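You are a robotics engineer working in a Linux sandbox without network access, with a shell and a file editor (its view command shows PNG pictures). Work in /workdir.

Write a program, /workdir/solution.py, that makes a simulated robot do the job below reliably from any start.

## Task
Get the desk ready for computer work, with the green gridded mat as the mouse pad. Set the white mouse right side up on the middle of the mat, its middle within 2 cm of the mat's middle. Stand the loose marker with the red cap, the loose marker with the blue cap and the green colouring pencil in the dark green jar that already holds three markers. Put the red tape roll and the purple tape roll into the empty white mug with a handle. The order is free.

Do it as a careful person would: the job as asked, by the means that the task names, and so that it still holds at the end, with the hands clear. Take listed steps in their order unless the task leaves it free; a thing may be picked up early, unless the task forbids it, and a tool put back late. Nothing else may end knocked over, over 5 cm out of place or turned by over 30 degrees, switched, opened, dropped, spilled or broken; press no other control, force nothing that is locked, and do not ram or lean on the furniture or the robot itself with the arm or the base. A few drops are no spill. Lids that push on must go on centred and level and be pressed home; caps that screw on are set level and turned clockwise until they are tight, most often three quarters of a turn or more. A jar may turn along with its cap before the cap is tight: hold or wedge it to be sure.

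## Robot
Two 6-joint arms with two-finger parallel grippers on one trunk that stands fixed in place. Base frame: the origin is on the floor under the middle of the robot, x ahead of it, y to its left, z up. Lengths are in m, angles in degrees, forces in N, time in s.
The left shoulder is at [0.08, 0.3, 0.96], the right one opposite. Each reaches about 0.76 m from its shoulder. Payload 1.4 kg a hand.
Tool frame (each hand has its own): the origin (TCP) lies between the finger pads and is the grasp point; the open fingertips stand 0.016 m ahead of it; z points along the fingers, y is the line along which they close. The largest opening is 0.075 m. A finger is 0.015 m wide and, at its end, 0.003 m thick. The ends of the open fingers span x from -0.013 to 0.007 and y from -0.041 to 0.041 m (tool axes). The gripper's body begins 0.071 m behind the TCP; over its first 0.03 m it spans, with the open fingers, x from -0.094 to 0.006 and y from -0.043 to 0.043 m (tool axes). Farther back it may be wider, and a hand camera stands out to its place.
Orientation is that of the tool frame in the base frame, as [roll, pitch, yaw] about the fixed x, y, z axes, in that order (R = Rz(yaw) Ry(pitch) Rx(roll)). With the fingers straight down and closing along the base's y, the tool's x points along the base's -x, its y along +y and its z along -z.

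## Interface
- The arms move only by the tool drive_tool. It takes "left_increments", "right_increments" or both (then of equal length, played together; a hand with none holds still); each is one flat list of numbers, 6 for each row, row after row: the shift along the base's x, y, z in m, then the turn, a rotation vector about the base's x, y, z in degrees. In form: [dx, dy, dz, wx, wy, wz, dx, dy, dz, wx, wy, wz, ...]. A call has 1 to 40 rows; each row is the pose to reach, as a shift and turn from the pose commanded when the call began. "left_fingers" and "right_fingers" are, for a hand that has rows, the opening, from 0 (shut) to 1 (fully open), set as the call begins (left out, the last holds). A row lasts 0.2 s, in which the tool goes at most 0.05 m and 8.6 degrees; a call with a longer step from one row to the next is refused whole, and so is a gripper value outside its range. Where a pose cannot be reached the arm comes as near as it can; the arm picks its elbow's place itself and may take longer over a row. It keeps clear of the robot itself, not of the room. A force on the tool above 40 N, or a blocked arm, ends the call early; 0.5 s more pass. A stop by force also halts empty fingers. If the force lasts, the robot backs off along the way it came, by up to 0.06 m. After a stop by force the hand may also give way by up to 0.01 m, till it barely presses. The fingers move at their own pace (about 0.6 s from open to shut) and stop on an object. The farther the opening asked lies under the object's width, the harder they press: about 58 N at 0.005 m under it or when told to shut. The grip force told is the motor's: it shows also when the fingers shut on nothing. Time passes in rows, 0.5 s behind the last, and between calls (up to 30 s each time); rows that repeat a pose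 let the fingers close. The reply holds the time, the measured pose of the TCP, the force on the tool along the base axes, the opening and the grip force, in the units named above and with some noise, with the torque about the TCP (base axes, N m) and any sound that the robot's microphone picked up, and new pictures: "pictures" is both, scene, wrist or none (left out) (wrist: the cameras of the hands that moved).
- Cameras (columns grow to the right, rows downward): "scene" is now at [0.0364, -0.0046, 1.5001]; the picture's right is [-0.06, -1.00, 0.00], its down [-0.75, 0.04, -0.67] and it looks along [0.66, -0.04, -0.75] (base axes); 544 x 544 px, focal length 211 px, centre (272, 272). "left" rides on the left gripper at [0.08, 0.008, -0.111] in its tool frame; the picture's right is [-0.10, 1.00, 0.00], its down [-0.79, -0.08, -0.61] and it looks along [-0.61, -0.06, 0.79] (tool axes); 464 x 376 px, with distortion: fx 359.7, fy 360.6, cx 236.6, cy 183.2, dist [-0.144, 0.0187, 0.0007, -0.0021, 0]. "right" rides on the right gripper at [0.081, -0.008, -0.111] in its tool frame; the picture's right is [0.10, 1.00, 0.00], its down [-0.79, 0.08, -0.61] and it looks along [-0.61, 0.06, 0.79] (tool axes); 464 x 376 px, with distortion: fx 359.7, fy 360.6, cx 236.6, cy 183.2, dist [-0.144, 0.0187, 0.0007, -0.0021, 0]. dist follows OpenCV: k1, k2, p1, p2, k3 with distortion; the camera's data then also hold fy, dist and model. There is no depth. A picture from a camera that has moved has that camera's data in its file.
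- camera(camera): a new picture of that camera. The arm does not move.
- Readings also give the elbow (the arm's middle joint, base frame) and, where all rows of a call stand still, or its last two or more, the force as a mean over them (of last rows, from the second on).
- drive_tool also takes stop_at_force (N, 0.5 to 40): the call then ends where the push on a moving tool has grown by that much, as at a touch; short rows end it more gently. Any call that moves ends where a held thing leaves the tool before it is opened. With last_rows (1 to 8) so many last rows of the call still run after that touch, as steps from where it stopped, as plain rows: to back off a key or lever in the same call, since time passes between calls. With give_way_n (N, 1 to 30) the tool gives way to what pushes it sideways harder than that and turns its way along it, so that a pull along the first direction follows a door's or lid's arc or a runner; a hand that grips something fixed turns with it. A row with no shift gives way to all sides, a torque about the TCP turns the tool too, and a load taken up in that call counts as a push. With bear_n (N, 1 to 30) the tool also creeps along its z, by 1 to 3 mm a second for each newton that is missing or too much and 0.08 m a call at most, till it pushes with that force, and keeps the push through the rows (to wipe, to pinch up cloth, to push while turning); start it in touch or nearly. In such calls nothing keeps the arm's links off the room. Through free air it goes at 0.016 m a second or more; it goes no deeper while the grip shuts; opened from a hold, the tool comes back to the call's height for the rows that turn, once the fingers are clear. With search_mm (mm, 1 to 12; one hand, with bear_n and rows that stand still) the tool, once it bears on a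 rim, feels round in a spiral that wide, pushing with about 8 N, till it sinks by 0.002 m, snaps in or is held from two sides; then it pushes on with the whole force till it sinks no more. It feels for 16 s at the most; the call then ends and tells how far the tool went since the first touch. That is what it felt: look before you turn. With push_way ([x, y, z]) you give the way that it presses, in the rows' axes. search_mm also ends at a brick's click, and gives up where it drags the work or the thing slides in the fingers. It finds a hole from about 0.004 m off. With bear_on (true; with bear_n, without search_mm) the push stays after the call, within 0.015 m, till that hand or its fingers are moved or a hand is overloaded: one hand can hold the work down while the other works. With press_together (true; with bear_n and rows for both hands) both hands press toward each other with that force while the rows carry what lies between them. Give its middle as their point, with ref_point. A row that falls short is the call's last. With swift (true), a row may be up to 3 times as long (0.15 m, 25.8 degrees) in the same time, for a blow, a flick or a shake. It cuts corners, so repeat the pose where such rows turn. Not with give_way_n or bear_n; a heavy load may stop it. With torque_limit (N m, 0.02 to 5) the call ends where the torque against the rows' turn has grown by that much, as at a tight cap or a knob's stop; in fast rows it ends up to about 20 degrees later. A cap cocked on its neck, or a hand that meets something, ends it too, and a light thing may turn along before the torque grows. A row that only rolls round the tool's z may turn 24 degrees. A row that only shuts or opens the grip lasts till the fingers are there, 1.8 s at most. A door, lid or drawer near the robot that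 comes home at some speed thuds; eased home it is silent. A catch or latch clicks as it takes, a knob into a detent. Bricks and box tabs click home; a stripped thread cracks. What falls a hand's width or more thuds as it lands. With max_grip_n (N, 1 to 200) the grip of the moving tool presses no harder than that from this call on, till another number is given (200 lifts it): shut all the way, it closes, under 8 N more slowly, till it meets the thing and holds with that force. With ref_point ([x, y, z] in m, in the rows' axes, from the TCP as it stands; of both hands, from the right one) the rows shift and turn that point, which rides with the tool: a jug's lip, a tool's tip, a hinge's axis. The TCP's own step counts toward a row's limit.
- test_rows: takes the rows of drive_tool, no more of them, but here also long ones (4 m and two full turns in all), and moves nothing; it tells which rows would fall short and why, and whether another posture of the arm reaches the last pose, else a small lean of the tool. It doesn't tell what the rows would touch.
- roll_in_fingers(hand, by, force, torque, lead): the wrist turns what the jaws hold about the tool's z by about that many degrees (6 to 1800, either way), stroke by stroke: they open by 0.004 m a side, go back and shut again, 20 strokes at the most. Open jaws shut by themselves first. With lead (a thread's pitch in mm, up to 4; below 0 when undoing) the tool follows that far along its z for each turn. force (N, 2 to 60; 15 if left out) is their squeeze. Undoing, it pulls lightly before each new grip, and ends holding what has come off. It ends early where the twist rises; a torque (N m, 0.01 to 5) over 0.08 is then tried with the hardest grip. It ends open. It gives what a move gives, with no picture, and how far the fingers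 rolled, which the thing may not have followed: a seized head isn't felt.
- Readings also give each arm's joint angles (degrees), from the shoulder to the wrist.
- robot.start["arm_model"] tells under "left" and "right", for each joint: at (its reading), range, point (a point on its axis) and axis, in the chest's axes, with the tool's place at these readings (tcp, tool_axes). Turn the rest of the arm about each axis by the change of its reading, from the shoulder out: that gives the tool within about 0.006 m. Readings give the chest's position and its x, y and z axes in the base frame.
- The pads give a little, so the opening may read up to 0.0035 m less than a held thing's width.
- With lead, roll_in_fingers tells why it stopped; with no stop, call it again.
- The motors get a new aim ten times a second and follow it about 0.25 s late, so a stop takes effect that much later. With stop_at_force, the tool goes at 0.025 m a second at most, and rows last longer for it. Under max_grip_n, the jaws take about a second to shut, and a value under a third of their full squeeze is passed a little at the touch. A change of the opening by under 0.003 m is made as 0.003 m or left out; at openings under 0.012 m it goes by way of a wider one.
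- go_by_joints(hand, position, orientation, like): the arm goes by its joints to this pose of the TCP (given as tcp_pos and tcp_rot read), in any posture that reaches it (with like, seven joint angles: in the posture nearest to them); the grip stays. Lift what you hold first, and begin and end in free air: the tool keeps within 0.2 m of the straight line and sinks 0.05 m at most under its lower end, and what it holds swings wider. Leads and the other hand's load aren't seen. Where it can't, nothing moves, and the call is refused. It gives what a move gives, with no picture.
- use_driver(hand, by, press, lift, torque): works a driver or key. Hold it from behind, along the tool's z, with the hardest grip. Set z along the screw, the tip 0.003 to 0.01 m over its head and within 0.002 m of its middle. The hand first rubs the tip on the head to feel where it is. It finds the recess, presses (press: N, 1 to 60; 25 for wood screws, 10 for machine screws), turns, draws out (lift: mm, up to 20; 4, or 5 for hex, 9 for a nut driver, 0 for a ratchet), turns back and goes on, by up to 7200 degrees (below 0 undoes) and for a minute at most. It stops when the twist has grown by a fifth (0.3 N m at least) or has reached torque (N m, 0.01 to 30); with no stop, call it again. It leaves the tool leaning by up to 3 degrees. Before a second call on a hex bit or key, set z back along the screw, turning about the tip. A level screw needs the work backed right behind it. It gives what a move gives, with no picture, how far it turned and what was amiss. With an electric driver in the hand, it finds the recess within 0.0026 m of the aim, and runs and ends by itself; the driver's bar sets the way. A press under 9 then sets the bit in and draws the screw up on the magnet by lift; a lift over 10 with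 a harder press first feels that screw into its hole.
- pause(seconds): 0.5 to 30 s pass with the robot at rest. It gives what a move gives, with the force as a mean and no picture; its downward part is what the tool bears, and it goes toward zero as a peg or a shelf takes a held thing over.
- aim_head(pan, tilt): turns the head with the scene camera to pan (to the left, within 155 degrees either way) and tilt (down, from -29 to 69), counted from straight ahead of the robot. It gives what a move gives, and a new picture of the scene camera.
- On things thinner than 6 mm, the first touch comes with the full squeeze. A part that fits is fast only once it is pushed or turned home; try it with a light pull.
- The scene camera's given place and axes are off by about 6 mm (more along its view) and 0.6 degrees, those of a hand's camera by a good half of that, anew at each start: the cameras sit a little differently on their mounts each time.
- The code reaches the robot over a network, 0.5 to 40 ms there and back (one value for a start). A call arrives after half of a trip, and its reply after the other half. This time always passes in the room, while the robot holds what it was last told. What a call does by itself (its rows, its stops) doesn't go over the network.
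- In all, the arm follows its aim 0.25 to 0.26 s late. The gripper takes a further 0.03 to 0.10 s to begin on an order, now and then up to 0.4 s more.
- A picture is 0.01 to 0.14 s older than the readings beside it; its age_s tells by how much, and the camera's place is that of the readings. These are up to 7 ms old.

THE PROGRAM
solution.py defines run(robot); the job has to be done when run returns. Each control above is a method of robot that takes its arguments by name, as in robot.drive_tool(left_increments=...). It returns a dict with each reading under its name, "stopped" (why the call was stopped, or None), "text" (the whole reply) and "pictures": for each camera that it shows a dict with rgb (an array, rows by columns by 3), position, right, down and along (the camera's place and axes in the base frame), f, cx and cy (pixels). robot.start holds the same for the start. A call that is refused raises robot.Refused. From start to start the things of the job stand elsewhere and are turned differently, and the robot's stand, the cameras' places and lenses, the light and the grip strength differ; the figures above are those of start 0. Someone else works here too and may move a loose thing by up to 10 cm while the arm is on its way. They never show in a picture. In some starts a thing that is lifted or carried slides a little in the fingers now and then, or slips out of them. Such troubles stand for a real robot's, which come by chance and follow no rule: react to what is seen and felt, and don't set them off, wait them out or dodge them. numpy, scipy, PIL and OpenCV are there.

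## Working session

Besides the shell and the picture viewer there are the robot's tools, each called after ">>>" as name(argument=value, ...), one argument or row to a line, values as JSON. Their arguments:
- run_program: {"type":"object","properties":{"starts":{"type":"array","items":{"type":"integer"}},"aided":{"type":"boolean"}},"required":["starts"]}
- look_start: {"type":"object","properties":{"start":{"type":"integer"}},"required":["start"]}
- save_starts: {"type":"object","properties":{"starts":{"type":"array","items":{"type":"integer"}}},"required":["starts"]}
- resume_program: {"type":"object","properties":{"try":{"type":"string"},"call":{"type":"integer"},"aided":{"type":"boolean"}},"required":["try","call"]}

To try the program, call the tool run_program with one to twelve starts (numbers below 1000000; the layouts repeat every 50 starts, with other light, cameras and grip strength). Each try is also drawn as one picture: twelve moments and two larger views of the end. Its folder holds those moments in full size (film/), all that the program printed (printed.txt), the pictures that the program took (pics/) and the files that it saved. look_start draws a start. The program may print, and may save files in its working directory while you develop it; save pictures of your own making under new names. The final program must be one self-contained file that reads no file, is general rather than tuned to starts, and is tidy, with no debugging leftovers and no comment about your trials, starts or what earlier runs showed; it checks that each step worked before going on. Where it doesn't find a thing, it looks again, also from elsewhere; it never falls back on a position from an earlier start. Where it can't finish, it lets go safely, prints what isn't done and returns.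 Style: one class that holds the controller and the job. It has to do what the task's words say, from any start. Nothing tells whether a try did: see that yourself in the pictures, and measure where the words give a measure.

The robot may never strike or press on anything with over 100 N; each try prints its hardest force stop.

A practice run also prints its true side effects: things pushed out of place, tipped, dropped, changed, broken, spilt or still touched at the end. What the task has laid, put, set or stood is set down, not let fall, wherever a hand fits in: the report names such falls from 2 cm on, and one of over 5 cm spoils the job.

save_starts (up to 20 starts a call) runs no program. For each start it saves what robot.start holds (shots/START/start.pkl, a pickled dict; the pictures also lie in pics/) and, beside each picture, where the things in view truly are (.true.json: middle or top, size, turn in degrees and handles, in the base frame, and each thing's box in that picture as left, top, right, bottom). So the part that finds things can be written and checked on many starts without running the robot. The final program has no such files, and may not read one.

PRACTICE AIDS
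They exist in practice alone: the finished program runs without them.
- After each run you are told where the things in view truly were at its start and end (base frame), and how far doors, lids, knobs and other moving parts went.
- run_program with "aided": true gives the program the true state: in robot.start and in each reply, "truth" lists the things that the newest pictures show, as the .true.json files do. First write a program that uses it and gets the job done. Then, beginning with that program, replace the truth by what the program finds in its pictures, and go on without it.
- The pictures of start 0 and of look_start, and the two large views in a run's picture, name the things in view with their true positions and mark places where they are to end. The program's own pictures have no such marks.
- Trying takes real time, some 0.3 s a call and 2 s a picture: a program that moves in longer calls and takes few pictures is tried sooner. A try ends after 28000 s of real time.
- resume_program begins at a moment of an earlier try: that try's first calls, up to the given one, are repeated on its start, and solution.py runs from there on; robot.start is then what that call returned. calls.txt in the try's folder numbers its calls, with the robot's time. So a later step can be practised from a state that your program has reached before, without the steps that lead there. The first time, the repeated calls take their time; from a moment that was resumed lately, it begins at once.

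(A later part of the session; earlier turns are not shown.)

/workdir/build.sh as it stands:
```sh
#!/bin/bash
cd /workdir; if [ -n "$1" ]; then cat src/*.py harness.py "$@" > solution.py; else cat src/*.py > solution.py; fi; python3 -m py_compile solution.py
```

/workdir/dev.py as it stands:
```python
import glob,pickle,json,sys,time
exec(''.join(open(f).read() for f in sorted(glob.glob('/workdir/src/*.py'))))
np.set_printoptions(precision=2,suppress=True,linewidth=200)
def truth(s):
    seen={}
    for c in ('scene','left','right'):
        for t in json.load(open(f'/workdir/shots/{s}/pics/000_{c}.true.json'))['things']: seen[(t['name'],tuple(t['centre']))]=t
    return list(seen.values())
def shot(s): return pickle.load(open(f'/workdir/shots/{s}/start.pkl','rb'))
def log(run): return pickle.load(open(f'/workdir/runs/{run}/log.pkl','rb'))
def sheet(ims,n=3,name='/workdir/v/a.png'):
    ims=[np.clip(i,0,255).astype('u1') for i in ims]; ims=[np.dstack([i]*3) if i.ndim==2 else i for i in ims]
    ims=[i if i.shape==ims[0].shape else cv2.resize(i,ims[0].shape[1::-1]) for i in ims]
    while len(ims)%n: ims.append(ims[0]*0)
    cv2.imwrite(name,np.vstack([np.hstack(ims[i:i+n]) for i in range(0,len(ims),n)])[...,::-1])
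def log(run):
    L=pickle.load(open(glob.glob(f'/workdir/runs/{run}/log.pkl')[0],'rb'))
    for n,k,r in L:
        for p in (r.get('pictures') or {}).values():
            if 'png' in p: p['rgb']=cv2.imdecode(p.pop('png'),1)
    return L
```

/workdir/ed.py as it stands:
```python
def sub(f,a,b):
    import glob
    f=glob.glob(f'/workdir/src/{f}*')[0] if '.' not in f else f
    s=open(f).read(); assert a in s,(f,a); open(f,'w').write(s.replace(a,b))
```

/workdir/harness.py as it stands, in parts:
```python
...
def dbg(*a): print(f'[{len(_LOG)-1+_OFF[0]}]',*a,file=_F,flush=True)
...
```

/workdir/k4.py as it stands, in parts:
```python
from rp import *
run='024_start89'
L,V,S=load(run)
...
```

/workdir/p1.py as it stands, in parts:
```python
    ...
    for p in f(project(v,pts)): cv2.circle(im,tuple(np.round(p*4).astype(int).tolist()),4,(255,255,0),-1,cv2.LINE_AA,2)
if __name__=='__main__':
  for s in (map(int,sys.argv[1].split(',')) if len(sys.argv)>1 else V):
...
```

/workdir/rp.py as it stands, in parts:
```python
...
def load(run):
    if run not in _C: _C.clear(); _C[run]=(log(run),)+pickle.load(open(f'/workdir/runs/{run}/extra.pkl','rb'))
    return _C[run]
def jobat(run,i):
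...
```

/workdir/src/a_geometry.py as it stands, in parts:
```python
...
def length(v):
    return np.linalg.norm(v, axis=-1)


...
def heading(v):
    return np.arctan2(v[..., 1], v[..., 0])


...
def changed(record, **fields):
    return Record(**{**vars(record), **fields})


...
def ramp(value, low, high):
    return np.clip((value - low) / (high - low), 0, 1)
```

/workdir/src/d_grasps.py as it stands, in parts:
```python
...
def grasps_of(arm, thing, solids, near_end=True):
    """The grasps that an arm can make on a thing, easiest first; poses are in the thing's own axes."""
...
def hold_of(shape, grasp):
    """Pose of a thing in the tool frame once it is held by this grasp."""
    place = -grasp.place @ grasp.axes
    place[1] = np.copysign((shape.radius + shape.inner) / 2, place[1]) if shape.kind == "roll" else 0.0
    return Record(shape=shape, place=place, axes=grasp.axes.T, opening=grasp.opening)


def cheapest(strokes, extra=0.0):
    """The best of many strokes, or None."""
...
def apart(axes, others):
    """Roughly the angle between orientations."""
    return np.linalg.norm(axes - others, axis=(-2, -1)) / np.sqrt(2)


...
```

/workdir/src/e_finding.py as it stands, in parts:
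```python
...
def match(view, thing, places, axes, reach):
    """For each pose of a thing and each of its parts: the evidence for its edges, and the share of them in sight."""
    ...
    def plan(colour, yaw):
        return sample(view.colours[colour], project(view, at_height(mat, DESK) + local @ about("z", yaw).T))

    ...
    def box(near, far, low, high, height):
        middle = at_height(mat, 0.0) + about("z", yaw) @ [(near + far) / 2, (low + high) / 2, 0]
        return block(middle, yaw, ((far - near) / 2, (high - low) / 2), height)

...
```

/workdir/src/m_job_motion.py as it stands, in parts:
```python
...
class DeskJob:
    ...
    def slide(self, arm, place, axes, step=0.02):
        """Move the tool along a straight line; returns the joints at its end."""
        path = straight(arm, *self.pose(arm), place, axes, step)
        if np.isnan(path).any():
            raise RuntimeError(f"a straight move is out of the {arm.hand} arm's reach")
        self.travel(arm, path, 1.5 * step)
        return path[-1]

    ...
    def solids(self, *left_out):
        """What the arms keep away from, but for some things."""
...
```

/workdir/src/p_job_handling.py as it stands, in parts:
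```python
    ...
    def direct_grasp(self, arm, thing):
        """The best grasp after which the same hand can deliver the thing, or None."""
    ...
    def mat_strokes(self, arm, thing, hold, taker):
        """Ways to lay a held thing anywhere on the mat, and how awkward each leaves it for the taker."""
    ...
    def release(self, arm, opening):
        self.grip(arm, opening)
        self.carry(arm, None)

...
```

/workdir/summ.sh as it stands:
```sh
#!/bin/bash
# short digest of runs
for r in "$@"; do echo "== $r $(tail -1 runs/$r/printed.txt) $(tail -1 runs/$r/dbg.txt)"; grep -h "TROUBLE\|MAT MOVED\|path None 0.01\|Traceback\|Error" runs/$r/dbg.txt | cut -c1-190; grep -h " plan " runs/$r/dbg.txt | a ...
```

```bash
cd /workdir; cat > k5.py <<'E'
from rp import *
def at(run,i):
    L,V,S=load(run); k=max(x for x in V if x<=i); return jobat(run,k)[0]
def study(run,i,n):
    j=at(run,i); t=j.loose[n]; a=j.arms[0]; print(run,i,t.name,t.place,np.degrees(heading(t.axes[:,0])).round())
    g=j.direct_grasp(a,t); print(' direct',g and round(g.cost,1))
    for grasp in grasps_of(a,t,j.solids(t),near_end=False)[:24:8]:
        hold=hold_of(t.shape,grasp); strokes,awk=j.mat_strokes(a,t,hold,a); out=[]; t0=time.time()
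        for _ in range(12):
            s=cheapest(strokes,awk)
            if s is None: break
            tt=changed(t,place=s.places[-1]+s.axes@hold.place,axes=s.axes@hold.axes)
            o=j.direct_grasp(a,tt); out.append(f"({tt.place[0]*100:.0f},{tt.place[1]*100:.0f},{np.degrees(heading(tt.axes[:,0])):.0f}) {s.cost:.1f}+{o.cost if o else 99:.1f}")
            unlike=length(strokes.places[:,-1]-s.places[-1])+0.1*apart(strokes.axes,s.axes); awk=awk+15*ramp(unlike,.08,0.)
        print('  grasp',round(grasp.cost,1),hold.place*1000,f'{time.time()-t0:.1f}s','; '.join(out))
if __name__=='__main__':
    study('024_start89',120,2); study('024_start89',166,3); study('024_start89',221,4)
    study('018_start259',200,4)
E
python3 k5.py; grep -n "plan green" runs/018_start259/dbg.txt
```

```text
024_start89 120 marker with the red cap [0.36 0.11 0.76] 134.0
 direct None
  grasp 1.0 [-26.14   0.     9.8 ] 1.1s (35,35,-150) 0.0+99.0; (32,37,180) 0.0+99.0; (33,28,-165) 0.5+99.0; (30,30,165) 0.0+99.0; (32,37,-120) 0.0+0.6; (35,35,-60) 0.1+2.4; (31,25,135) 1.0+2.7; (32,37,135) 0.0+0.7; (30,30,-135) 0.0+4.6; (33,28,60) 0.3+0.6; (35,35,-105) 0.0+0.6; (33,28,105) 0.2+1.9
  grasp 1.4 [-50.84   0.     5.77] 1.1s (35,35,-150) 0.0+99.0; (33,28,180) 0.0+99.0; (35,35,165) 0.5+99.0; (32,37,-165) 0.3+99.0; (35,35,-120) 0.0+0.6; (33,28,-135) 0.0+0.6; (35,35,135) 0.9+0.7; (31,25,135) 1.0+2.7; (35,35,-90) 0.0+0.6; (33,28,105) 0.2+1.9; (32,37,-60) 0.0+1.1; (27,38,-120) 0.0+8.8
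  grasp 1.6 [-25.7    0.    12.96] 1.1s (35,35,-165) 0.5+99.0; (33,28,180) 0.8+99.0; (32,37,165) 0.0+99.0; (32,37,-135) 0.0+9.2; (35,35,-105) 0.0+0.6; (30,30,150) 0.0+99.0; (31,25,-150) 0.0+9.4; (35,35,135) 1.8+0.7; (33,28,-120) 0.0+0.6; (35,35,-60) 1.1+2.4; (26,43,-105) 0.0+1.0; (33,28,105) 0.2+1.9
024_start89 166 marker with the blue cap [0.4  0.14 0.76] 135.0
 direct None
  grasp 1.0 [-26.14   0.     9.8 ] 1.2s (35,35,-150) 0.8+99.0; (33,28,-165) 0.5+99.0; (29,23,150) 0.1+0.6; (33,33,-120) 0.3+0.6; (33,28,60) 0.3+0.6; (31,25,-135) 0.0+2.9; (33,28,105) 0.3+2.3; (33,28,-75) 0.4+2.3; (31,25,135) 0.0+1.6; (24,41,-105) 0.0+4.0; (29,40,-150) 4.6+99.0; (29,23,90) 0.0+0.6
  grasp 1.3 [-26.03   0.    10.12] 1.2s (35,35,-150) 0.7+99.0; (33,28,-165) 0.6+99.0; (29,23,150) 0.0+0.6; (33,33,-120) 0.3+0.6; (33,28,60) 0.2+0.6; (31,25,-135) 0.0+2.9; (33,28,105) 0.3+2.3; (33,28,-105) 0.0+0.6; (31,25,135) 0.0+1.6; (24,41,-105) 0.0+4.0; (29,23,90) 0.0+0.6; (29,23,-90) 0.0+0.6
  grasp 1.5 [18.91  0.    6.73] 1.1s (33,33,-150) 0.6+99.0; (30,30,180) 0.6+99.0; (29,23,165) 0.1+11.6; (35,30,75) 0.0+0.7; (31,25,-165) 0.3+99.0; (27,38,-135) 0.3+99.0; (31,25,135) 0.0+1.6; (33,28,-105) 0.0+0.6; (31,25,60) 0.0+0.6; (29,23,105) 0.0+0.6; (28,28,-135) 0.0+1.6; (24,41,-105) 0.0+4.0
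024_start89 221 green pencil [0.43 0.18 0.75] 135.0
 direct None
  grasp 1.7 [47.69  0.    1.47] 1.1s (29,23,150) 0.0+0.6; (28,28,165) 0.4+99.0; (30,30,-150) 0.9+99.0; (35,30,60) 0.6+0.6; (29,23,-165) 1.0+99.0; (35,30,-90) 0.0+0.6; (35,30,90) 0.0+0.6; (29,23,120) 0.0+0.6; (25,36,-135) 0.5+99.0; (26,43,-90) 0.2+2.5; (31,25,-120) 0.0+0.6; (29,23,45) 0.2+13.2
  grasp 3.3 [46.66  0.   -1.88] 1.1s (29,23,165) 0.0+23.4; (28,28,180) 0.1+99.0; (33,33,-150) 1.6+99.0; (29,23,135) 0.0+0.6; (35,30,75) 0.0+0.6; (29,23,-150) 0.0+99.0; (33,28,-105) 0.0+0.6; (37,32,-90) 1.6+0.8; (28,28,-135) 0.0+1.9; (31,25,60) 0.0+0.6; (24,41,-105) 0.0+6.0; (25,36,-135) 1.4+99.0
  grasp 4.7 [28.83  0.    8.86] 1.2s (29,23,165) 0.0+23.4; (33,33,-150) 1.0+99.0; (28,28,180) 0.1+99.0; (35,30,60) 0.4+0.6; (29,23,120) 0.0+0.6; (35,30,-90) 0.1+0.6; (29,23,-150) 0.0+99.0; (28,28,135) 0.0+0.6; (33,28,-120) 0.6+0.6; (26,43,-105) 1.5+1.3; (33,28,90) 0.0+0.6; (29,23,45) 0.0+13.2
018_start259 200 green pencil [0.42 0.17 0.75] 129.0
 direct None
  grasp 1.2 [28.38  0.    6.65] 0.9s (32,33,-150) 0.0+99.0; (29,40,-165) 0.0+99.0; (32,37,-135) 0.1+25.2; (29,35,180) 0.0+99.0; (29,23,165) 0.0+24.4; (30,30,150) 0.5+99.0; (28,28,-165) 0.7+99.0; (33,28,120) 0.0+0.8; (34,35,-105) 0.0+0.8; (34,35,-60) 0.1+27.4; (35,30,75) 0.0+0.8; (29,40,150) 0.0+2.6
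  grasp 2.6 [28.46  0.    6.89] 0.9s (32,33,-150) 0.0+99.0; (29,35,180) 0.0+99.0; (29,40,-165) 0.6+99.0; (29,23,165) 0.0+24.4; (32,37,-135) 0.9+25.2; (34,35,-105) 0.0+0.8; (33,28,120) 0.2+0.8; (37,32,-75) 0.1+2.8; (28,28,-165) 1.0+99.0; (34,35,75) 0.4+0.8; (30,30,150) 1.6+99.0; (33,28,-120) 0.0+0.8
  grasp 3.4 [ 9.05  0.   12.57] 0.9s (32,37,-165) 0.5+99.0; (31,25,165) 0.9+99.0; (32,33,-150) 0.0+99.0; (29,35,165) 0.0+99.0; (29,23,135) 0.0+0.8; (29,23,-165) 0.0+99.0; (34,35,-105) 0.0+0.8; (34,35,75) 0.0+0.8; (33,28,120) 0.2+0.8; (34,35,-60) 0.0+27.4; (30,30,180) 1.8+99.0; (33,28,60) 0.1+0.8
75:[218]  plan green pencil left cost 29.5 relay left 1s z [ 0.16 -0.2  -0.97]
77:[221]  plan green pencil left cost 29.4 relay left 1s z [ 0.16 -0.2  -0.97]
83:[241]  plan green pencil left cost 29.4 relay left 1s z [ 0.18  0.18 -0.97]
85:[243]  plan green pencil left cost 6.7 relay left 1s z [-0.12 -0.12 -0.98]
91:[264]  plan green pencil left cost 2.1 relay None 0s z [ 0.18 -0.18 -0.97]
```

```bash
cd /workdir; cat > ed9.py <<'E'
from ed import sub
sub('p_','''        options = []
        for _ in range(4):
            stroke = cheapest(strokes, awkward)''','''        options = []
        for _ in range(12):
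            stroke = cheapest(strokes, awkward)''')
sub('p_','''axes[None])[0]
        try:
            self.slide(arm, above, axes)
''','''axes[None])[0]
        thing.missed_with.append(axes)
        try:
            self.slide(arm, above, axes)
''')
sub('p_','''                thing.missed_with.append(axes)
                self.release(arm, grasp.opening)''','''                self.release(arm, grasp.opening)''')
sub('c_','(0.118, 0.41), 0.148, 0.006)','(0.118, 0.41), 0.148, 0.013)')
E
python3 ed9.py
cat > k6.py <<'E'
from rp import *
import re
for run in sys.argv[1:]:
    L,V,S=load(run); out=[]
    for line in open(f'runs/{run}/dbg.txt'):
        m=re.match(r'\[(\d+)\]  plan (.*) (left|right) cost (\S+) relay (\S+)',line)
        if not m: continue
        i=int(m[1]); k=min(x for x in V if x>i); j=jobat(run,k)[0]
        t=[t for t in j.loose if t.name==m[2]][0]
        if t.place is None: continue
        w=j.furniture[0]
        if not run.startswith('024'): w.place=w.place-.02*w.axes[:,0]
        t0=time.time()
        try: g=j.plan(t); new=f"{g.arm.hand[0]}{'>'+g.relay.hand[0] if g.relay else ''}{g.cost:.1f}"
        except RuntimeError as e: new='NONE'
        old=f"{m[3][0]}{'' if m[5]=='None' else '>'+m[5][0]}{m[4]}"
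        out.append(f"{m[2].split()[0][:3] if 'marker' not in m[2] else 'm'+m[2].split()[3][0]}:{old}"+('' if old==new else '=>'+new)+(f'({time.time()-t0:.0f}s)' if time.time()-t0>5 else ''))
    print(run,' '.join(out),flush=True)
E
(python3 k6.py 024_start89 018_start259 024_start86 019_start161 019_start164 > v/r1.txt 2>&1 &  python3 k6.py 018_start309 019_start170 019_start176 019_start180 019_start183 > v/r2.txt 2>&1; wait); cat v/r1.txt v/r2.txt
```

```text
024_start89 red:l6.3 pur:l4.9 mr:l>l13.8=>l>l4.7 mr:l12.7=>l>l4.8 mr:l12.7=>l>l4.8 mr:l12.9=>l>l4.8 mb:l>l4.7=>l>l5.5 mb:l0.6 gre:l>l5.3 gre:l>l5.8 gre:l0.6 mr:l13.0=>l>l4.8 mr:l10.0=>l>l4.8 mr:l9.7=>l>l4.8 whi:l6.2=>l6.8
018_start259 red:l6.3 pur:l5.9=>l11.2(7s) pur:l9.0=>l21.7 mr:l0.8 mb:l>l6.7=>l>l8.1 mb:l>l7.3=>l>l4.9 mb:l4.0=>l6.2 gre:l>l29.5=>l>l5.0 gre:l>l29.4=>l>l5.0 gre:l>l29.4=>l>l4.5 gre:l>l6.7=>l>l5.4 gre:l2.1=>l3.6 whi:l8.6=>l10.1
024_start86 red:l37.0(21s) pur:l14.5(19s) mr:r0.2 mb:r0.0 gre:r1.5 whi:r0.1=>l0.0
019_start161 red:r8.0(45s) pur:l>r4.9(15s) pur:r1.5 mr:r0.0 mr:r0.0 mb:r0.0 mb:r0.0 gre:r1.1 whi:l0.1
019_start164 red:r6.3 pur:l>r4.0(11s) pur:r1.0 mr:r0.0 mr:r0.0 mr:r0.0 mr:r0.0 mb:r0.0 gre:r0.0 whi:l2.0
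018_start309 red:l6.3 pur:l5.9=>l11.2(8s) pur:l8.1=>l21.7 mr:l0.8 mr:l>l22.8=>l>l9.3 mr:l>l19.8=>l>l4.8 mr:l13.0=>l>l7.0 mb:l>l4.8 mb:l1.2 gre:l>l28.5=>l>l4.9 gre:l>l28.6=>l>l5.0 gre:l>l29.3=>l>l4.3 gre:l22.9 whi:l9.5=>l10.4
019_start170 red:r6.3 pur:l>r6.3=>l>r9.5(6s) pur:r1.0 mr:r0.0 mb:r0.0 gre:r0.1 whi:l4.0
019_start176 red:r7.0 pur:l>r26.6=>l>r18.8(10s) pur:l>r26.6=>l>r18.8(9s) pur:r1.1 mr:r0.0 mb:r0.0 gre:r0.6 whi:l0.3
019_start180 red:r6.3 pur:l>r6.3(16s) pur:r1.0 mr:r0.6 mb:r0.0 gre:r0.0 whi:l0.9
019_start183 red:r6.3 pur:l>r4.1(16s) pur:r1.0 mr:r1.2 mb:r0.0 gre:r0.0 whi:l0.0
```

```bash
cd /workdir; python3 - <<'E'
from ed import sub
sub('e_','box(back, back + 0.5, -1.0, 1.0, 1.0)','box(back + 0.01, back + 0.5, -1.0, 1.0, 1.0)')
E
sed -i "s/if not run.startswith('024'): w.place=w.place-.02\*w.axes\[:,0\]/w.place=w.place+(.01 if run.startswith('024') else -.01)*w.axes[:,0]/" k6.py
(python3 k6.py 018_start259 019_start170 > v/r1.txt 2>&1 &  python3 k6.py 018_start309 019_start176 > v/r2.txt 2>&1; wait); cat v/r1.txt v/r2.txt; ./build.sh empty.py
```

```text
018_start259 red:l6.3 pur:l5.9=>l7.7(7s) pur:l9.0=>l17.1 mr:l0.8 mb:l>l6.7=>l>l8.1 mb:l>l7.3=>l>l4.9 mb:l4.0=>l6.2 gre:l>l29.5=>l>l5.0 gre:l>l29.4=>l>l5.0 gre:l>l29.4=>l>l4.5 gre:l>l6.7=>l>l5.4 gre:l2.1=>l3.6 whi:l8.6=>l10.1
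019_start170 red:r6.3 pur:l>r6.3=>l>r7.8(5s) pur:r1.0 mr:r0.0 mb:r0.0 gre:r0.1 whi:l4.0
018_start309 red:l6.3 pur:l5.9=>l7.5(7s) pur:l8.1=>l14.1 mr:l0.8 mr:l>l22.8=>l>l9.3 mr:l>l19.8=>l>l4.8 mr:l13.0=>l>l7.0 mb:l>l4.8 mb:l1.2 gre:l>l28.5=>l>l4.9 gre:l>l28.6=>l>l5.0 gre:l>l29.3=>l>l4.3 gre:l22.9 whi:l9.5=>l10.4
019_start176 red:r7.0 pur:l>r26.6=>l>r18.8(9s) pur:l>r26.6=>l>r18.8(7s) pur:r1.1 mr:r0.0 mb:r0.0 gre:r0.6 whi:l0.3
```

>>> run_program(
  starts=[139,136,409],
  aided=true,
)

```text
start 139: the program ran to its end; ended at 736 s after 313 calls; force stops 0; side effects: none; picture: runs/025_start139/film.png
truly, at the start (base frame, m): wireless mouse middle [0.179, 0.528, 0.766], turned -40.0 degrees; craft mat middle [0.276, 0.332, 0.751], turned 135.0 degrees; paint marker middle [0.361, 0.106, 0.756], turned 135.0 degrees; marker jar middle [0.368, 0.496, 0.8], turned -30.0 degrees; paint marker middle [0.396, 0.141, 0.756], turned 135.0 degrees; colouring pencil middle [0.431, 0.177, 0.753], turned 135.0 degrees; washi tape roll middle [0.297, 0.226, 0.759], turned 135.0 degrees; blank mug middle [0.454, 0.268, 0.797], turned 135.0 degrees; washi tape roll middle [0.313, 0.573, 0.757], turned 91.0 degrees; keyboard delete key middle [0.07, 0.544, 0.763], slid to -0.0 (shut 0.0, open 0.002); keyboard enter key middle [0.033, 0.514, 0.763], slid to -0.0 (shut 0.0, open 0.002); paint marker middle [0.354, 0.488, 0.824], turned -29.0 degrees; keyboard nine key middle [0.009, 0.605, 0.763], slid to -0.0 (shut 0.0, open 0.002); keyboard o key middle [-0.002, 0.582, 0.763], slid to -0.0 (shut 0.0, open 0.002); keyboard l key middle [-0.013, 0.56, 0.763], slid to -0.0 (shut 0.0, open 0.002); paint marker middle [0.367, 0.512, 0.824], turned -29.0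 degrees
truly, at the end (base frame, m): wireless mouse middle [0.277, 0.333, 0.768], turned -45.0 degrees; craft mat middle [0.276, 0.332, 0.751], turned 135.0 degrees; paint marker middle [0.366, 0.502, 0.824], turned -153.0 degrees; marker jar middle [0.368, 0.496, 0.8], turned -30.0 degrees; blank mug middle [0.454, 0.265, 0.797], turned 134.0 degrees; washi tape roll middle [0.461, 0.254, 0.778], turned -47.0 degrees; keyboard space key middle [-0.117, 0.598, 0.763], slid to -0.0 (shut 0.0, open 0.002); wireless keyboard middle [-0.062, 0.61, 0.755], turned -45.0 degrees; sticky note block middle [-0.021, 0.891, 0.98], turned 57.0 degrees; paint marker middle [-0.086, 0.955, 0.824], turned 45.0 degrees; mint desk organiser middle [-0.021, 0.891, 0.859], turned 45.0 degrees; keyboard zero key middle [0.028, 0.586, 0.763], slid to -0.0 (shut 0.0, open 0.002); word block sign middle [-0.308, 1.057, 0.815], turned 37.0 degrees; paint marker middle [-0.079, 0.981, 0.824], turned 45.0 degrees; pencil cup middle [-0.091, 0.97, 0.798], turned 45.0 degrees
truly, parts that move: keyboard delete key slides from 0 (shut) to 2 (open) mm: -0 at the start, -0 to -0 on the way, -0 at the end; keyboard enter key slides from 0 (shut) to 2 (open) mm: -0 at the start, -0 to -0 on the way, -0 at the end; keyboard nine key slides from 0 (shut) to 2 (open) mm: -0 at the start, -0 to -0 on the way, -0 at the end; keyboard o key slides from 0 (shut) to 2 (open) mm: -0 at the start, -0 to -0 on the way, -0 at the end; keyboard l key slides from 0 (shut) to 2 (open) mm: -0 at the start, -0 to -0 on the way, -0 at the end; printer ink door turns from 0 (shut) to 70 (open) degrees: 0 at the start, 0 to 0 on the way, 0 at the end; printer copy key slides from 0 (shut) to 2 (open) mm: -0 at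 the start, -0 to -0 on the way, -0 at the end; keyboard zero key slides from 0 (shut) to 2 (open) mm: -0 at the start, -0 to -0 on the way, -0 at the end
Trouble: the marker with the red cap is not properly in the hand.
Trouble: the green pencil is not where it was seen.
The desk is ready.

start 136: the program ran to its end; ended at 507 s after 255 calls; force stops 0; side effects: none; picture: runs/025_start136/film.png
truly, at the start (base frame, m): wireless mouse middle [0.287, 0.156, 0.766], turned -40.0 degrees; craft mat middle [0.453, 0.085, 0.751], turned 135.0 degrees; paint marker middle [0.537, -0.141, 0.756], turned 135.0 degrees; marker jar middle [0.518, 0.235, 0.8], turned 14.0 degrees; paint marker middle [0.58, -0.136, 0.756], turned -43.0 degrees; colouring pencil middle [0.604, -0.061, 0.753], turned -38.0 degrees; washi tape roll middle [0.474, -0.021, 0.759], turned 135.0 degrees; blank mug middle [0.63, 0.02, 0.797], turned 135.0 degrees; washi tape roll middle [0.414, 0.283, 0.757], turned -127.0 degrees; paint marker middle [0.506, 0.246, 0.824], turned 14.0 degrees; paint marker middle [0.513, 0.219, 0.824], turned 14.0 degrees; paint marker middle [0.533, 0.239, 0.824], turned 14.0 degrees; keyboard delete key middle [0.247, 0.296, 0.763], slid to -0.0 (shut 0.0, open 0.002); laptop stand middle [0.273, 0.457, 0.826], turned -45.0 degrees; keyboard enter key middle [0.21, 0.267, 0.763], slid to -0.0 (shut 0.0, open 0.002); keyboard zero key middle [0.205, 0.338, 0.763], slid to -0.0 (shut 0.0, open 0.002)
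truly, at the end (base frame, m): wireless mouse middle [0.453, 0.083, 0.768], turned -47.0 degrees; craft mat middle [0.453, 0.085, 0.751], turned 135.0 degrees; paint marker middle [0.515, 0.253, 0.823], turned 84.0 degrees; marker jar middle [0.518, 0.235, 0.8], turned 14.0 degrees; paint marker middle [0.528, 0.244, 0.821], turned -117.0 degrees; colouring pencil middle [0.505, 0.215, 0.833], turned -19.0 degrees; blank mug middle [0.63, 0.02, 0.797], turned 135.0 degrees; washi tape roll middle [0.656, 0.005, 0.789], turned 125.0 degrees; mint desk organiser middle [0.156, 0.643, 0.859], turned 45.0 degrees; laptop stand middle [0.273, 0.457, 0.826], turned -45.0 degrees; phone middle [0.272, 0.456, 0.754], turned 49.0 degrees; keyboard nine key middle [0.186, 0.357, 0.763], slid to -0.0 (shut 0.0, open 0.002); keyboard zero key middle [0.205, 0.338, 0.763], slid to -0.0 (shut 0.0, open 0.002); wireless keyboard middle [0.115, 0.362, 0.755], turned -45.0 degrees; keyboard p key middle [0.194, 0.316, 0.763], slid to -0.0 (shut 0.0, open 0.002); keyboard delete key middle [0.247, 0.296, 0.763], slid to -0.0 (shut 0.0, open 0.002)
truly, parts that move: keyboard delete key slides from 0 (shut) to 2 (open) mm: -0 at the start, -0 to -0 on the way, -0 at the end; keyboard enter key slides from 0 (shut) to 2 (open) mm: -0 at the start, -0 to -0 on the way, -0 at the end; keyboard zero key slides from 0 (shut) to 2 (open) mm: -0 at the start, -0 to -0 on the way, -0 at the end; printer copy key slides from 0 (shut) to 2 (open) mm: -0 at the start, -0 to -0 on the way, -0 at the end; printer ink door turns from 0 (shut) to 70 (open) degrees: 0 at the start, 0 to 0 on the way, 0 at the end; printer test page key slides from 0 (shut) to 2 (open) mm: -0 at the start, -0 to -0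 on the way, -0 at the end; keyboard one key slides from 0 (shut) to 2 (open) mm: -0 at the start, -0 to -0 on the way, -0 at the end; keyboard nine key slides from 0 (shut) to 2 (open) mm: -0 at the start, -0 to -0 on the way, -0 at the end
The desk is ready.

start 409: the program ran to its end; ended at 694 s after 297 calls; force stops 0; side effects: none; picture: runs/025_start409/film.png
truly, at the start (base frame, m): wireless mouse middle [0.174, 0.528, 0.766], turned -40.0 degrees; craft mat middle [0.276, 0.332, 0.751], turned 135.0 degrees; paint marker middle [0.264, 0.17, 0.756], turned 129.0 degrees; marker jar middle [0.32, 0.513, 0.8], turned 54.0 degrees; paint marker middle [0.394, 0.145, 0.756], turned 137.0 degrees; colouring pencil middle [0.424, 0.167, 0.753], turned 129.0 degrees; washi tape roll middle [0.297, 0.226, 0.759], turned 135.0 degrees; blank mug middle [0.454, 0.268, 0.797], turned 135.0 degrees; washi tape roll middle [0.264, 0.637, 0.757], turned 75.0 degrees; keyboard delete key middle [0.07, 0.544, 0.763], slid to -0.0 (shut 0.0, open 0.002); paint marker middle [0.304, 0.514, 0.824], turned 54.0 degrees; keyboard enter key middle [0.033, 0.514, 0.763], slid to -0.0 (shut 0.0, open 0.002); paint marker middle [0.33, 0.526, 0.824], turned 54.0 degrees; paint marker middle [0.327, 0.498, 0.824], turned 54.0 degrees; laptop stand middle [0.096, 0.704, 0.826], turned -45.0 degrees; phone middle [0.095, 0.704, 0.754], turned 49.0 degrees
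truly, at the end (base frame, m): wireless mouse middle [0.275, 0.329, 0.768], turned -25.0 degrees; craft mat middle [0.276, 0.332, 0.751], turned 135.0 degrees; marker jar middle [0.32, 0.513, 0.8], turned 54.0 degrees; blank mug middle [0.454, 0.265, 0.797], turned 136.0 degrees; keyboard space key middle [-0.117, 0.598, 0.763], slid to -0.0 (shut 0.0, open 0.002); sticky note block middle [-0.021, 0.891, 0.98], turned 57.0 degrees; wireless keyboard middle [-0.062, 0.61, 0.755], turned -45.0 degrees; word block sign middle [-0.308, 1.057, 0.815], turned 37.0 degrees; paint marker middle [-0.086, 0.955, 0.824], turned 45.0 degrees; paint marker middle [-0.106, 0.974, 0.824], turned 45.0 degrees; mint desk organiser middle [-0.021, 0.891, 0.859], turned 45.0 degrees
truly, parts that move: keyboard delete key slides from 0 (shut) to 2 (open) mm: -0 at the start, -0 to -0 on the way, -0 at the end; keyboard enter key slides from 0 (shut) to 2 (open) mm: -0 at the start, -0 to -0 on the way, -0 at the end; printer ink door turns from 0 (shut) to 70 (open) degrees: 0 at the start, 0 to 0 on the way, 0 at the end; printer copy key slides from 0 (shut) to 2 (open) mm: -0 at the start, -0 to -0 on the way, -0 at the end; keyboard zero key slides from 0 (shut) to 2 (open) mm: -0 at the start, -0 to -0 on the way, -0 at the end; keyboard p key slides from 0 (shut) to 2 (open) mm: -0 at the start, -0 to -0 on the way, -0 at the end; keyboard z key slides from 0 (shut) to 2 (open) mm: -0 at the start, -0 to -0 on the way, -0 at the end; keyboard a key slides from 0 (shut) to 2 (open) mm: -0 at the start, -0 to -0 on the way, -0 at the end
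Trouble: the red tape roll is not where it was seen.
Trouble: the left arm finds no way through.
The desk is ready.
```

```bash
cd /workdir; ./summ.sh 025_start139 025_start136 025_start409; cat fin.py; python3 fin.py 025_start139 025_start136 025_start409; grep -B6 -A8 TROUBLE runs/025_start139/dbg.txt | cut -c1-170;  grep -B6 -A8 TROUBLE runs/025_start409/dbg.txt | cut -c1-170
```

```text
== 025_start139 The desk is ready. [313] end t= 735.7
[123] TROUBLE the marker with the red cap is not properly in the hand ['put_away', 'pick', 'check_hold']
[254] TROUBLE the green pencil is not where it was seen ['put_away', 'reach_for', 'measure']
tap:l6.3 tap:l2.6 red:l>l4.7 red:l>l7.2 red:l0.7 blu:l>l5.4 blu:l1.4 gre:l>l5.8 gre:l0.6 gre:l0.6 whi:l6.6 
0 1 7 5 -3 left
1.18 3.77 5.18 1.60 0.00 1.95 within
== 025_start136 The desk is ready. [255] end t= 506.9
tap:l37.1 tap:l14.5 red:r0.2 blu:r0.0 gre:r1.8 whi:l0.0 
5 -4 9 3 0 left
0.00 5.50 2.20 5.72 0.99 1.72 within
== 025_start409 The desk is ready. [297] end t= 694.1
[59] TROUBLE the red tape roll is not where it was seen ['put_away', 'reach_for', 'measure']
[103]    path None 0.01 3.8s
[103] TROUBLE the left arm finds no way through ['put_away', 'put_in', 'line_up', 'move']
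tap:l6.3 tap:l6.3 tap:l8.3 tap:l11.2 tap:l2.6 red:l0.8 blu:l>l7.6 blu:l0.9 gre:l>l5.0 gre:l>l5.0 gre:l0.8 whi:l10.1 
4 4 23 6 -2 left
0.64 4.05 2.03 1.81 0.00 1.84 within
# last seen true places (aided runs), relative to vessel
from dev import *
for run in sys.argv[1:]:
    L=pickle.load(open(f'runs/{run}/log.pkl','rb')); last={}; 
    for i,(n,k,o) in enumerate(L):
        T=o.get('truth') or []
        if not o.get('pictures'): continue
        for nm in ('blank mug','marker jar','washi tape roll','paint marker','colouring pencil'):
            U=[t for t in T if t['name']==nm]
            if nm=='blank mug' and U: mug=np.array(U[0]['centre'])-level(np.radians(U[0]['yaw']))*.0185
            if nm=='marker jar' and U: jar=np.array(U[0]['centre'])
            if nm=='washi tape roll':
                U=[t for t in U if length((t['centre']-mug)[:2])<.04]
                if len(U)>=len(last.get(nm,[])): last[nm]=U
            if nm in('paint marker','colouring pencil'):
                U=[t for t in U if length((t['centre']-jar)[:2])<.05]
                if len(U)>=len(last.get(nm,[])): last[nm]=U
    print(run,{k[-6:]:[round(t['centre'][2],3) for t in v] for k,v in last.items()})
025_start139 {'e roll': [0.763, 0.778], 'marker': [0.824, 0.824, 0.824, 0.824, 0.824], 'pencil': [0.833]}
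025_start136 {'e roll': [0.763, 0.789], 'marker': [0.823, 0.821, 0.824, 0.824, 0.824], 'pencil': [0.833]}
025_start409 {'e roll': [0.763, 0.778], 'marker': [0.824, 0.824, 0.824, 0.824, 0.824], 'pencil': [0.833]}
[112]    within purple tape roll 3.77
[112] survey t= 269.6
[114]  plan marker with the red cap left cost 4.7 relay left 1s z [ 0.  0. -1.]
[116]    near  the red cap 0.94 shift [ 1 -2  0] 1.5deg err [-3 -2  0]
[120]   grip 0.000 -> 0.0 [340 123 770] [0.2, -0.6, 4.8]
[121]   grip 0.025 -> 0.0248 [334 117 770] [-0.8, -2.6, 5.6]
[123] TROUBLE the marker with the red cap is not properly in the hand ['put_away', 'pick', 'check_hold']
[123] survey t= 304.3
[126]    desk  the red cap 1.44 [317  91] 139 err [-3 -1  0]
[126]  plan marker with the red cap left cost 7.2 relay left 2s z [ 0.32 -0.28 -0.91]
[129]    near  the red cap 0.63 shift [ 4 -5  0] 2.8deg err [ 2 -6  0]
[135]   grip 0.000 -> 0.0123 [334  75 772] [-2.1, 1.6, 5.9]
[145]   lower left [-2  0  2] [-0.4, -0.7, 5.3]
[146]   grip 0.025 -> 0.025 [351 361 774] [-0.2, 0.0, 0.7]
[148] survey t= 360.8
--
[237]   grip 0.000 -> 0.0058 [459 144 771] [-3.3, 0.2, 3.6]
[246]   lower left [ 1 -1  2] [1.3, -0.4, 3.1]
[247]   grip 0.020 -> 0.0197 [328 209 773] [-0.3, -0.5, 4.3]
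[249] survey t= 577.3
[251]  plan green pencil left cost 0.6 relay None 0s z [-0.22  0.13 -0.97]
[254]    near green pencil 0.17 shift [0 3 0] 0.1deg err [-6  6  0]
[254] TROUBLE the green pencil is not where it was seen ['put_away', 'reach_for', 'measure']
[254] survey t= 603.0
[257]    desk green pencil 1.10 [288 235] 150 err [-5  2 -2]
[258]    desk green pencil 0.97 [287 235] 150 err [-6  2 -2]
[258]  plan green pencil left cost 0.6 relay None 0s z [-0.22  0.13 -0.97]
[261]    near green pencil 0.60 shift [-3 -2  0] 0.1deg err [-8  1  0]
[265]   grip 0.000 -> 0.006 [343 199 771] [-0.2, 0.7, 4.4]
[271]   lined up cost 0.5 [330 489 899] [ 0.95  0.17 -0.26] hold [62  0 33] err [1 0 0]
[281]   lower left [-1 -1 -3] [-0.5, 1.1, 2.6]
[50] fit right 8 [-0.  -0.2  0.4 -3.5 -0.2  0.9] hand [-0.1 -0.6  0.5] resid [1.  0.7 0.9 0.9 0.9 0.7 0.8 1.5]
[52]    near rk green jar 0.55 shift [-1 -3  0] 0.0deg err [1 0 0]
[54]    near white mug 0.80 shift [ 0 -1  0] 0.0deg err [-1 -2  0]
[54] survey t= 133.1
[56]  plan red tape roll left cost 6.3 relay None 4s z [ 0.14 -0.4  -0.91]
[59]    near ed tape roll 0.22 shift [-56   1   0] 0.0deg err [-60 -80   0]
[59] TROUBLE the red tape roll is not where it was seen ['put_away', 'reach_for', 'measure']
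[59] survey t= 161.6
[62]    desk ed tape roll 1.35 [300 310] 0 err [-1  1 -2]
[62]  plan red tape roll left cost 6.3 relay None 1s z [ 0.32 -0.27 -0.91]
[64]    near ed tape roll 0.94 shift [-1 -1  0] 0.0deg err [-2  0  0]
[69]   grip 0.000 -> 0.0109 [307 324 772] [-0.2, 0.2, 6.2]
[76]    near ed tape roll 1.00 shift [ 0 -3  0] 0.8deg err [-2 -1 -1]
[76]    near white mug 0.64 shift [0 2 0] 0.0deg err [-1  0  0]
[77]   lined up cost 7.3 [475 257 811] [ 0.14 -0.27 -0.95] hold [ -1 -19  14] err [ 0 -1  0]
--
[94]    near le tape roll 0.74 shift [1 7 0] 0.0deg err [1 7 0]
[94]  plan purple tape roll left cost 11.2 relay None 5s z [ 0.28  0.76 -0.59]
[96]    near le tape roll 0.70 shift [-3  3  0] 0.0deg err [-2 11  0]
[101]   grip 0.000 -> 0.01 [280 642 776] [-1.5, -0.5, 3.9]
[103]    path None 0.025 3.7s
[103]    path None 0.01 3.8s
[103] TROUBLE the left arm finds no way through ['put_away', 'put_in', 'line_up', 'move']
[103]    path None 0.025 3.3s
[109]   lower left [0 0 1] [1.2, 1.5, 2.2]
[110]   grip 0.028 -> 0.0278 [372 299 777] [0.6, -0.7, 2.1]
[112] survey t= 308.1
[114]    desk le tape roll 1.32 [386 317] 0 err [ 2  1 -2]
[114]  plan purple tape roll left cost 2.6 relay None 1s z [ 0.56 -0.32 -0.77]
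[114]    path 3 0.025 3.1s
[116]    near le tape roll 0.85 shift [-2 -3  0] 0.0deg err [ 0 -2  0]
```

```bash
cd /workdir; ./build.sh; cp solution.py final_v9.py; cp -r src src_v9; awk 'length>120' solution.py | wc -l; wc -l solution.py; grep -n "open(\|truth\|pickle\|dbg" solution.py
```

```text
0
1735 solution.py
```

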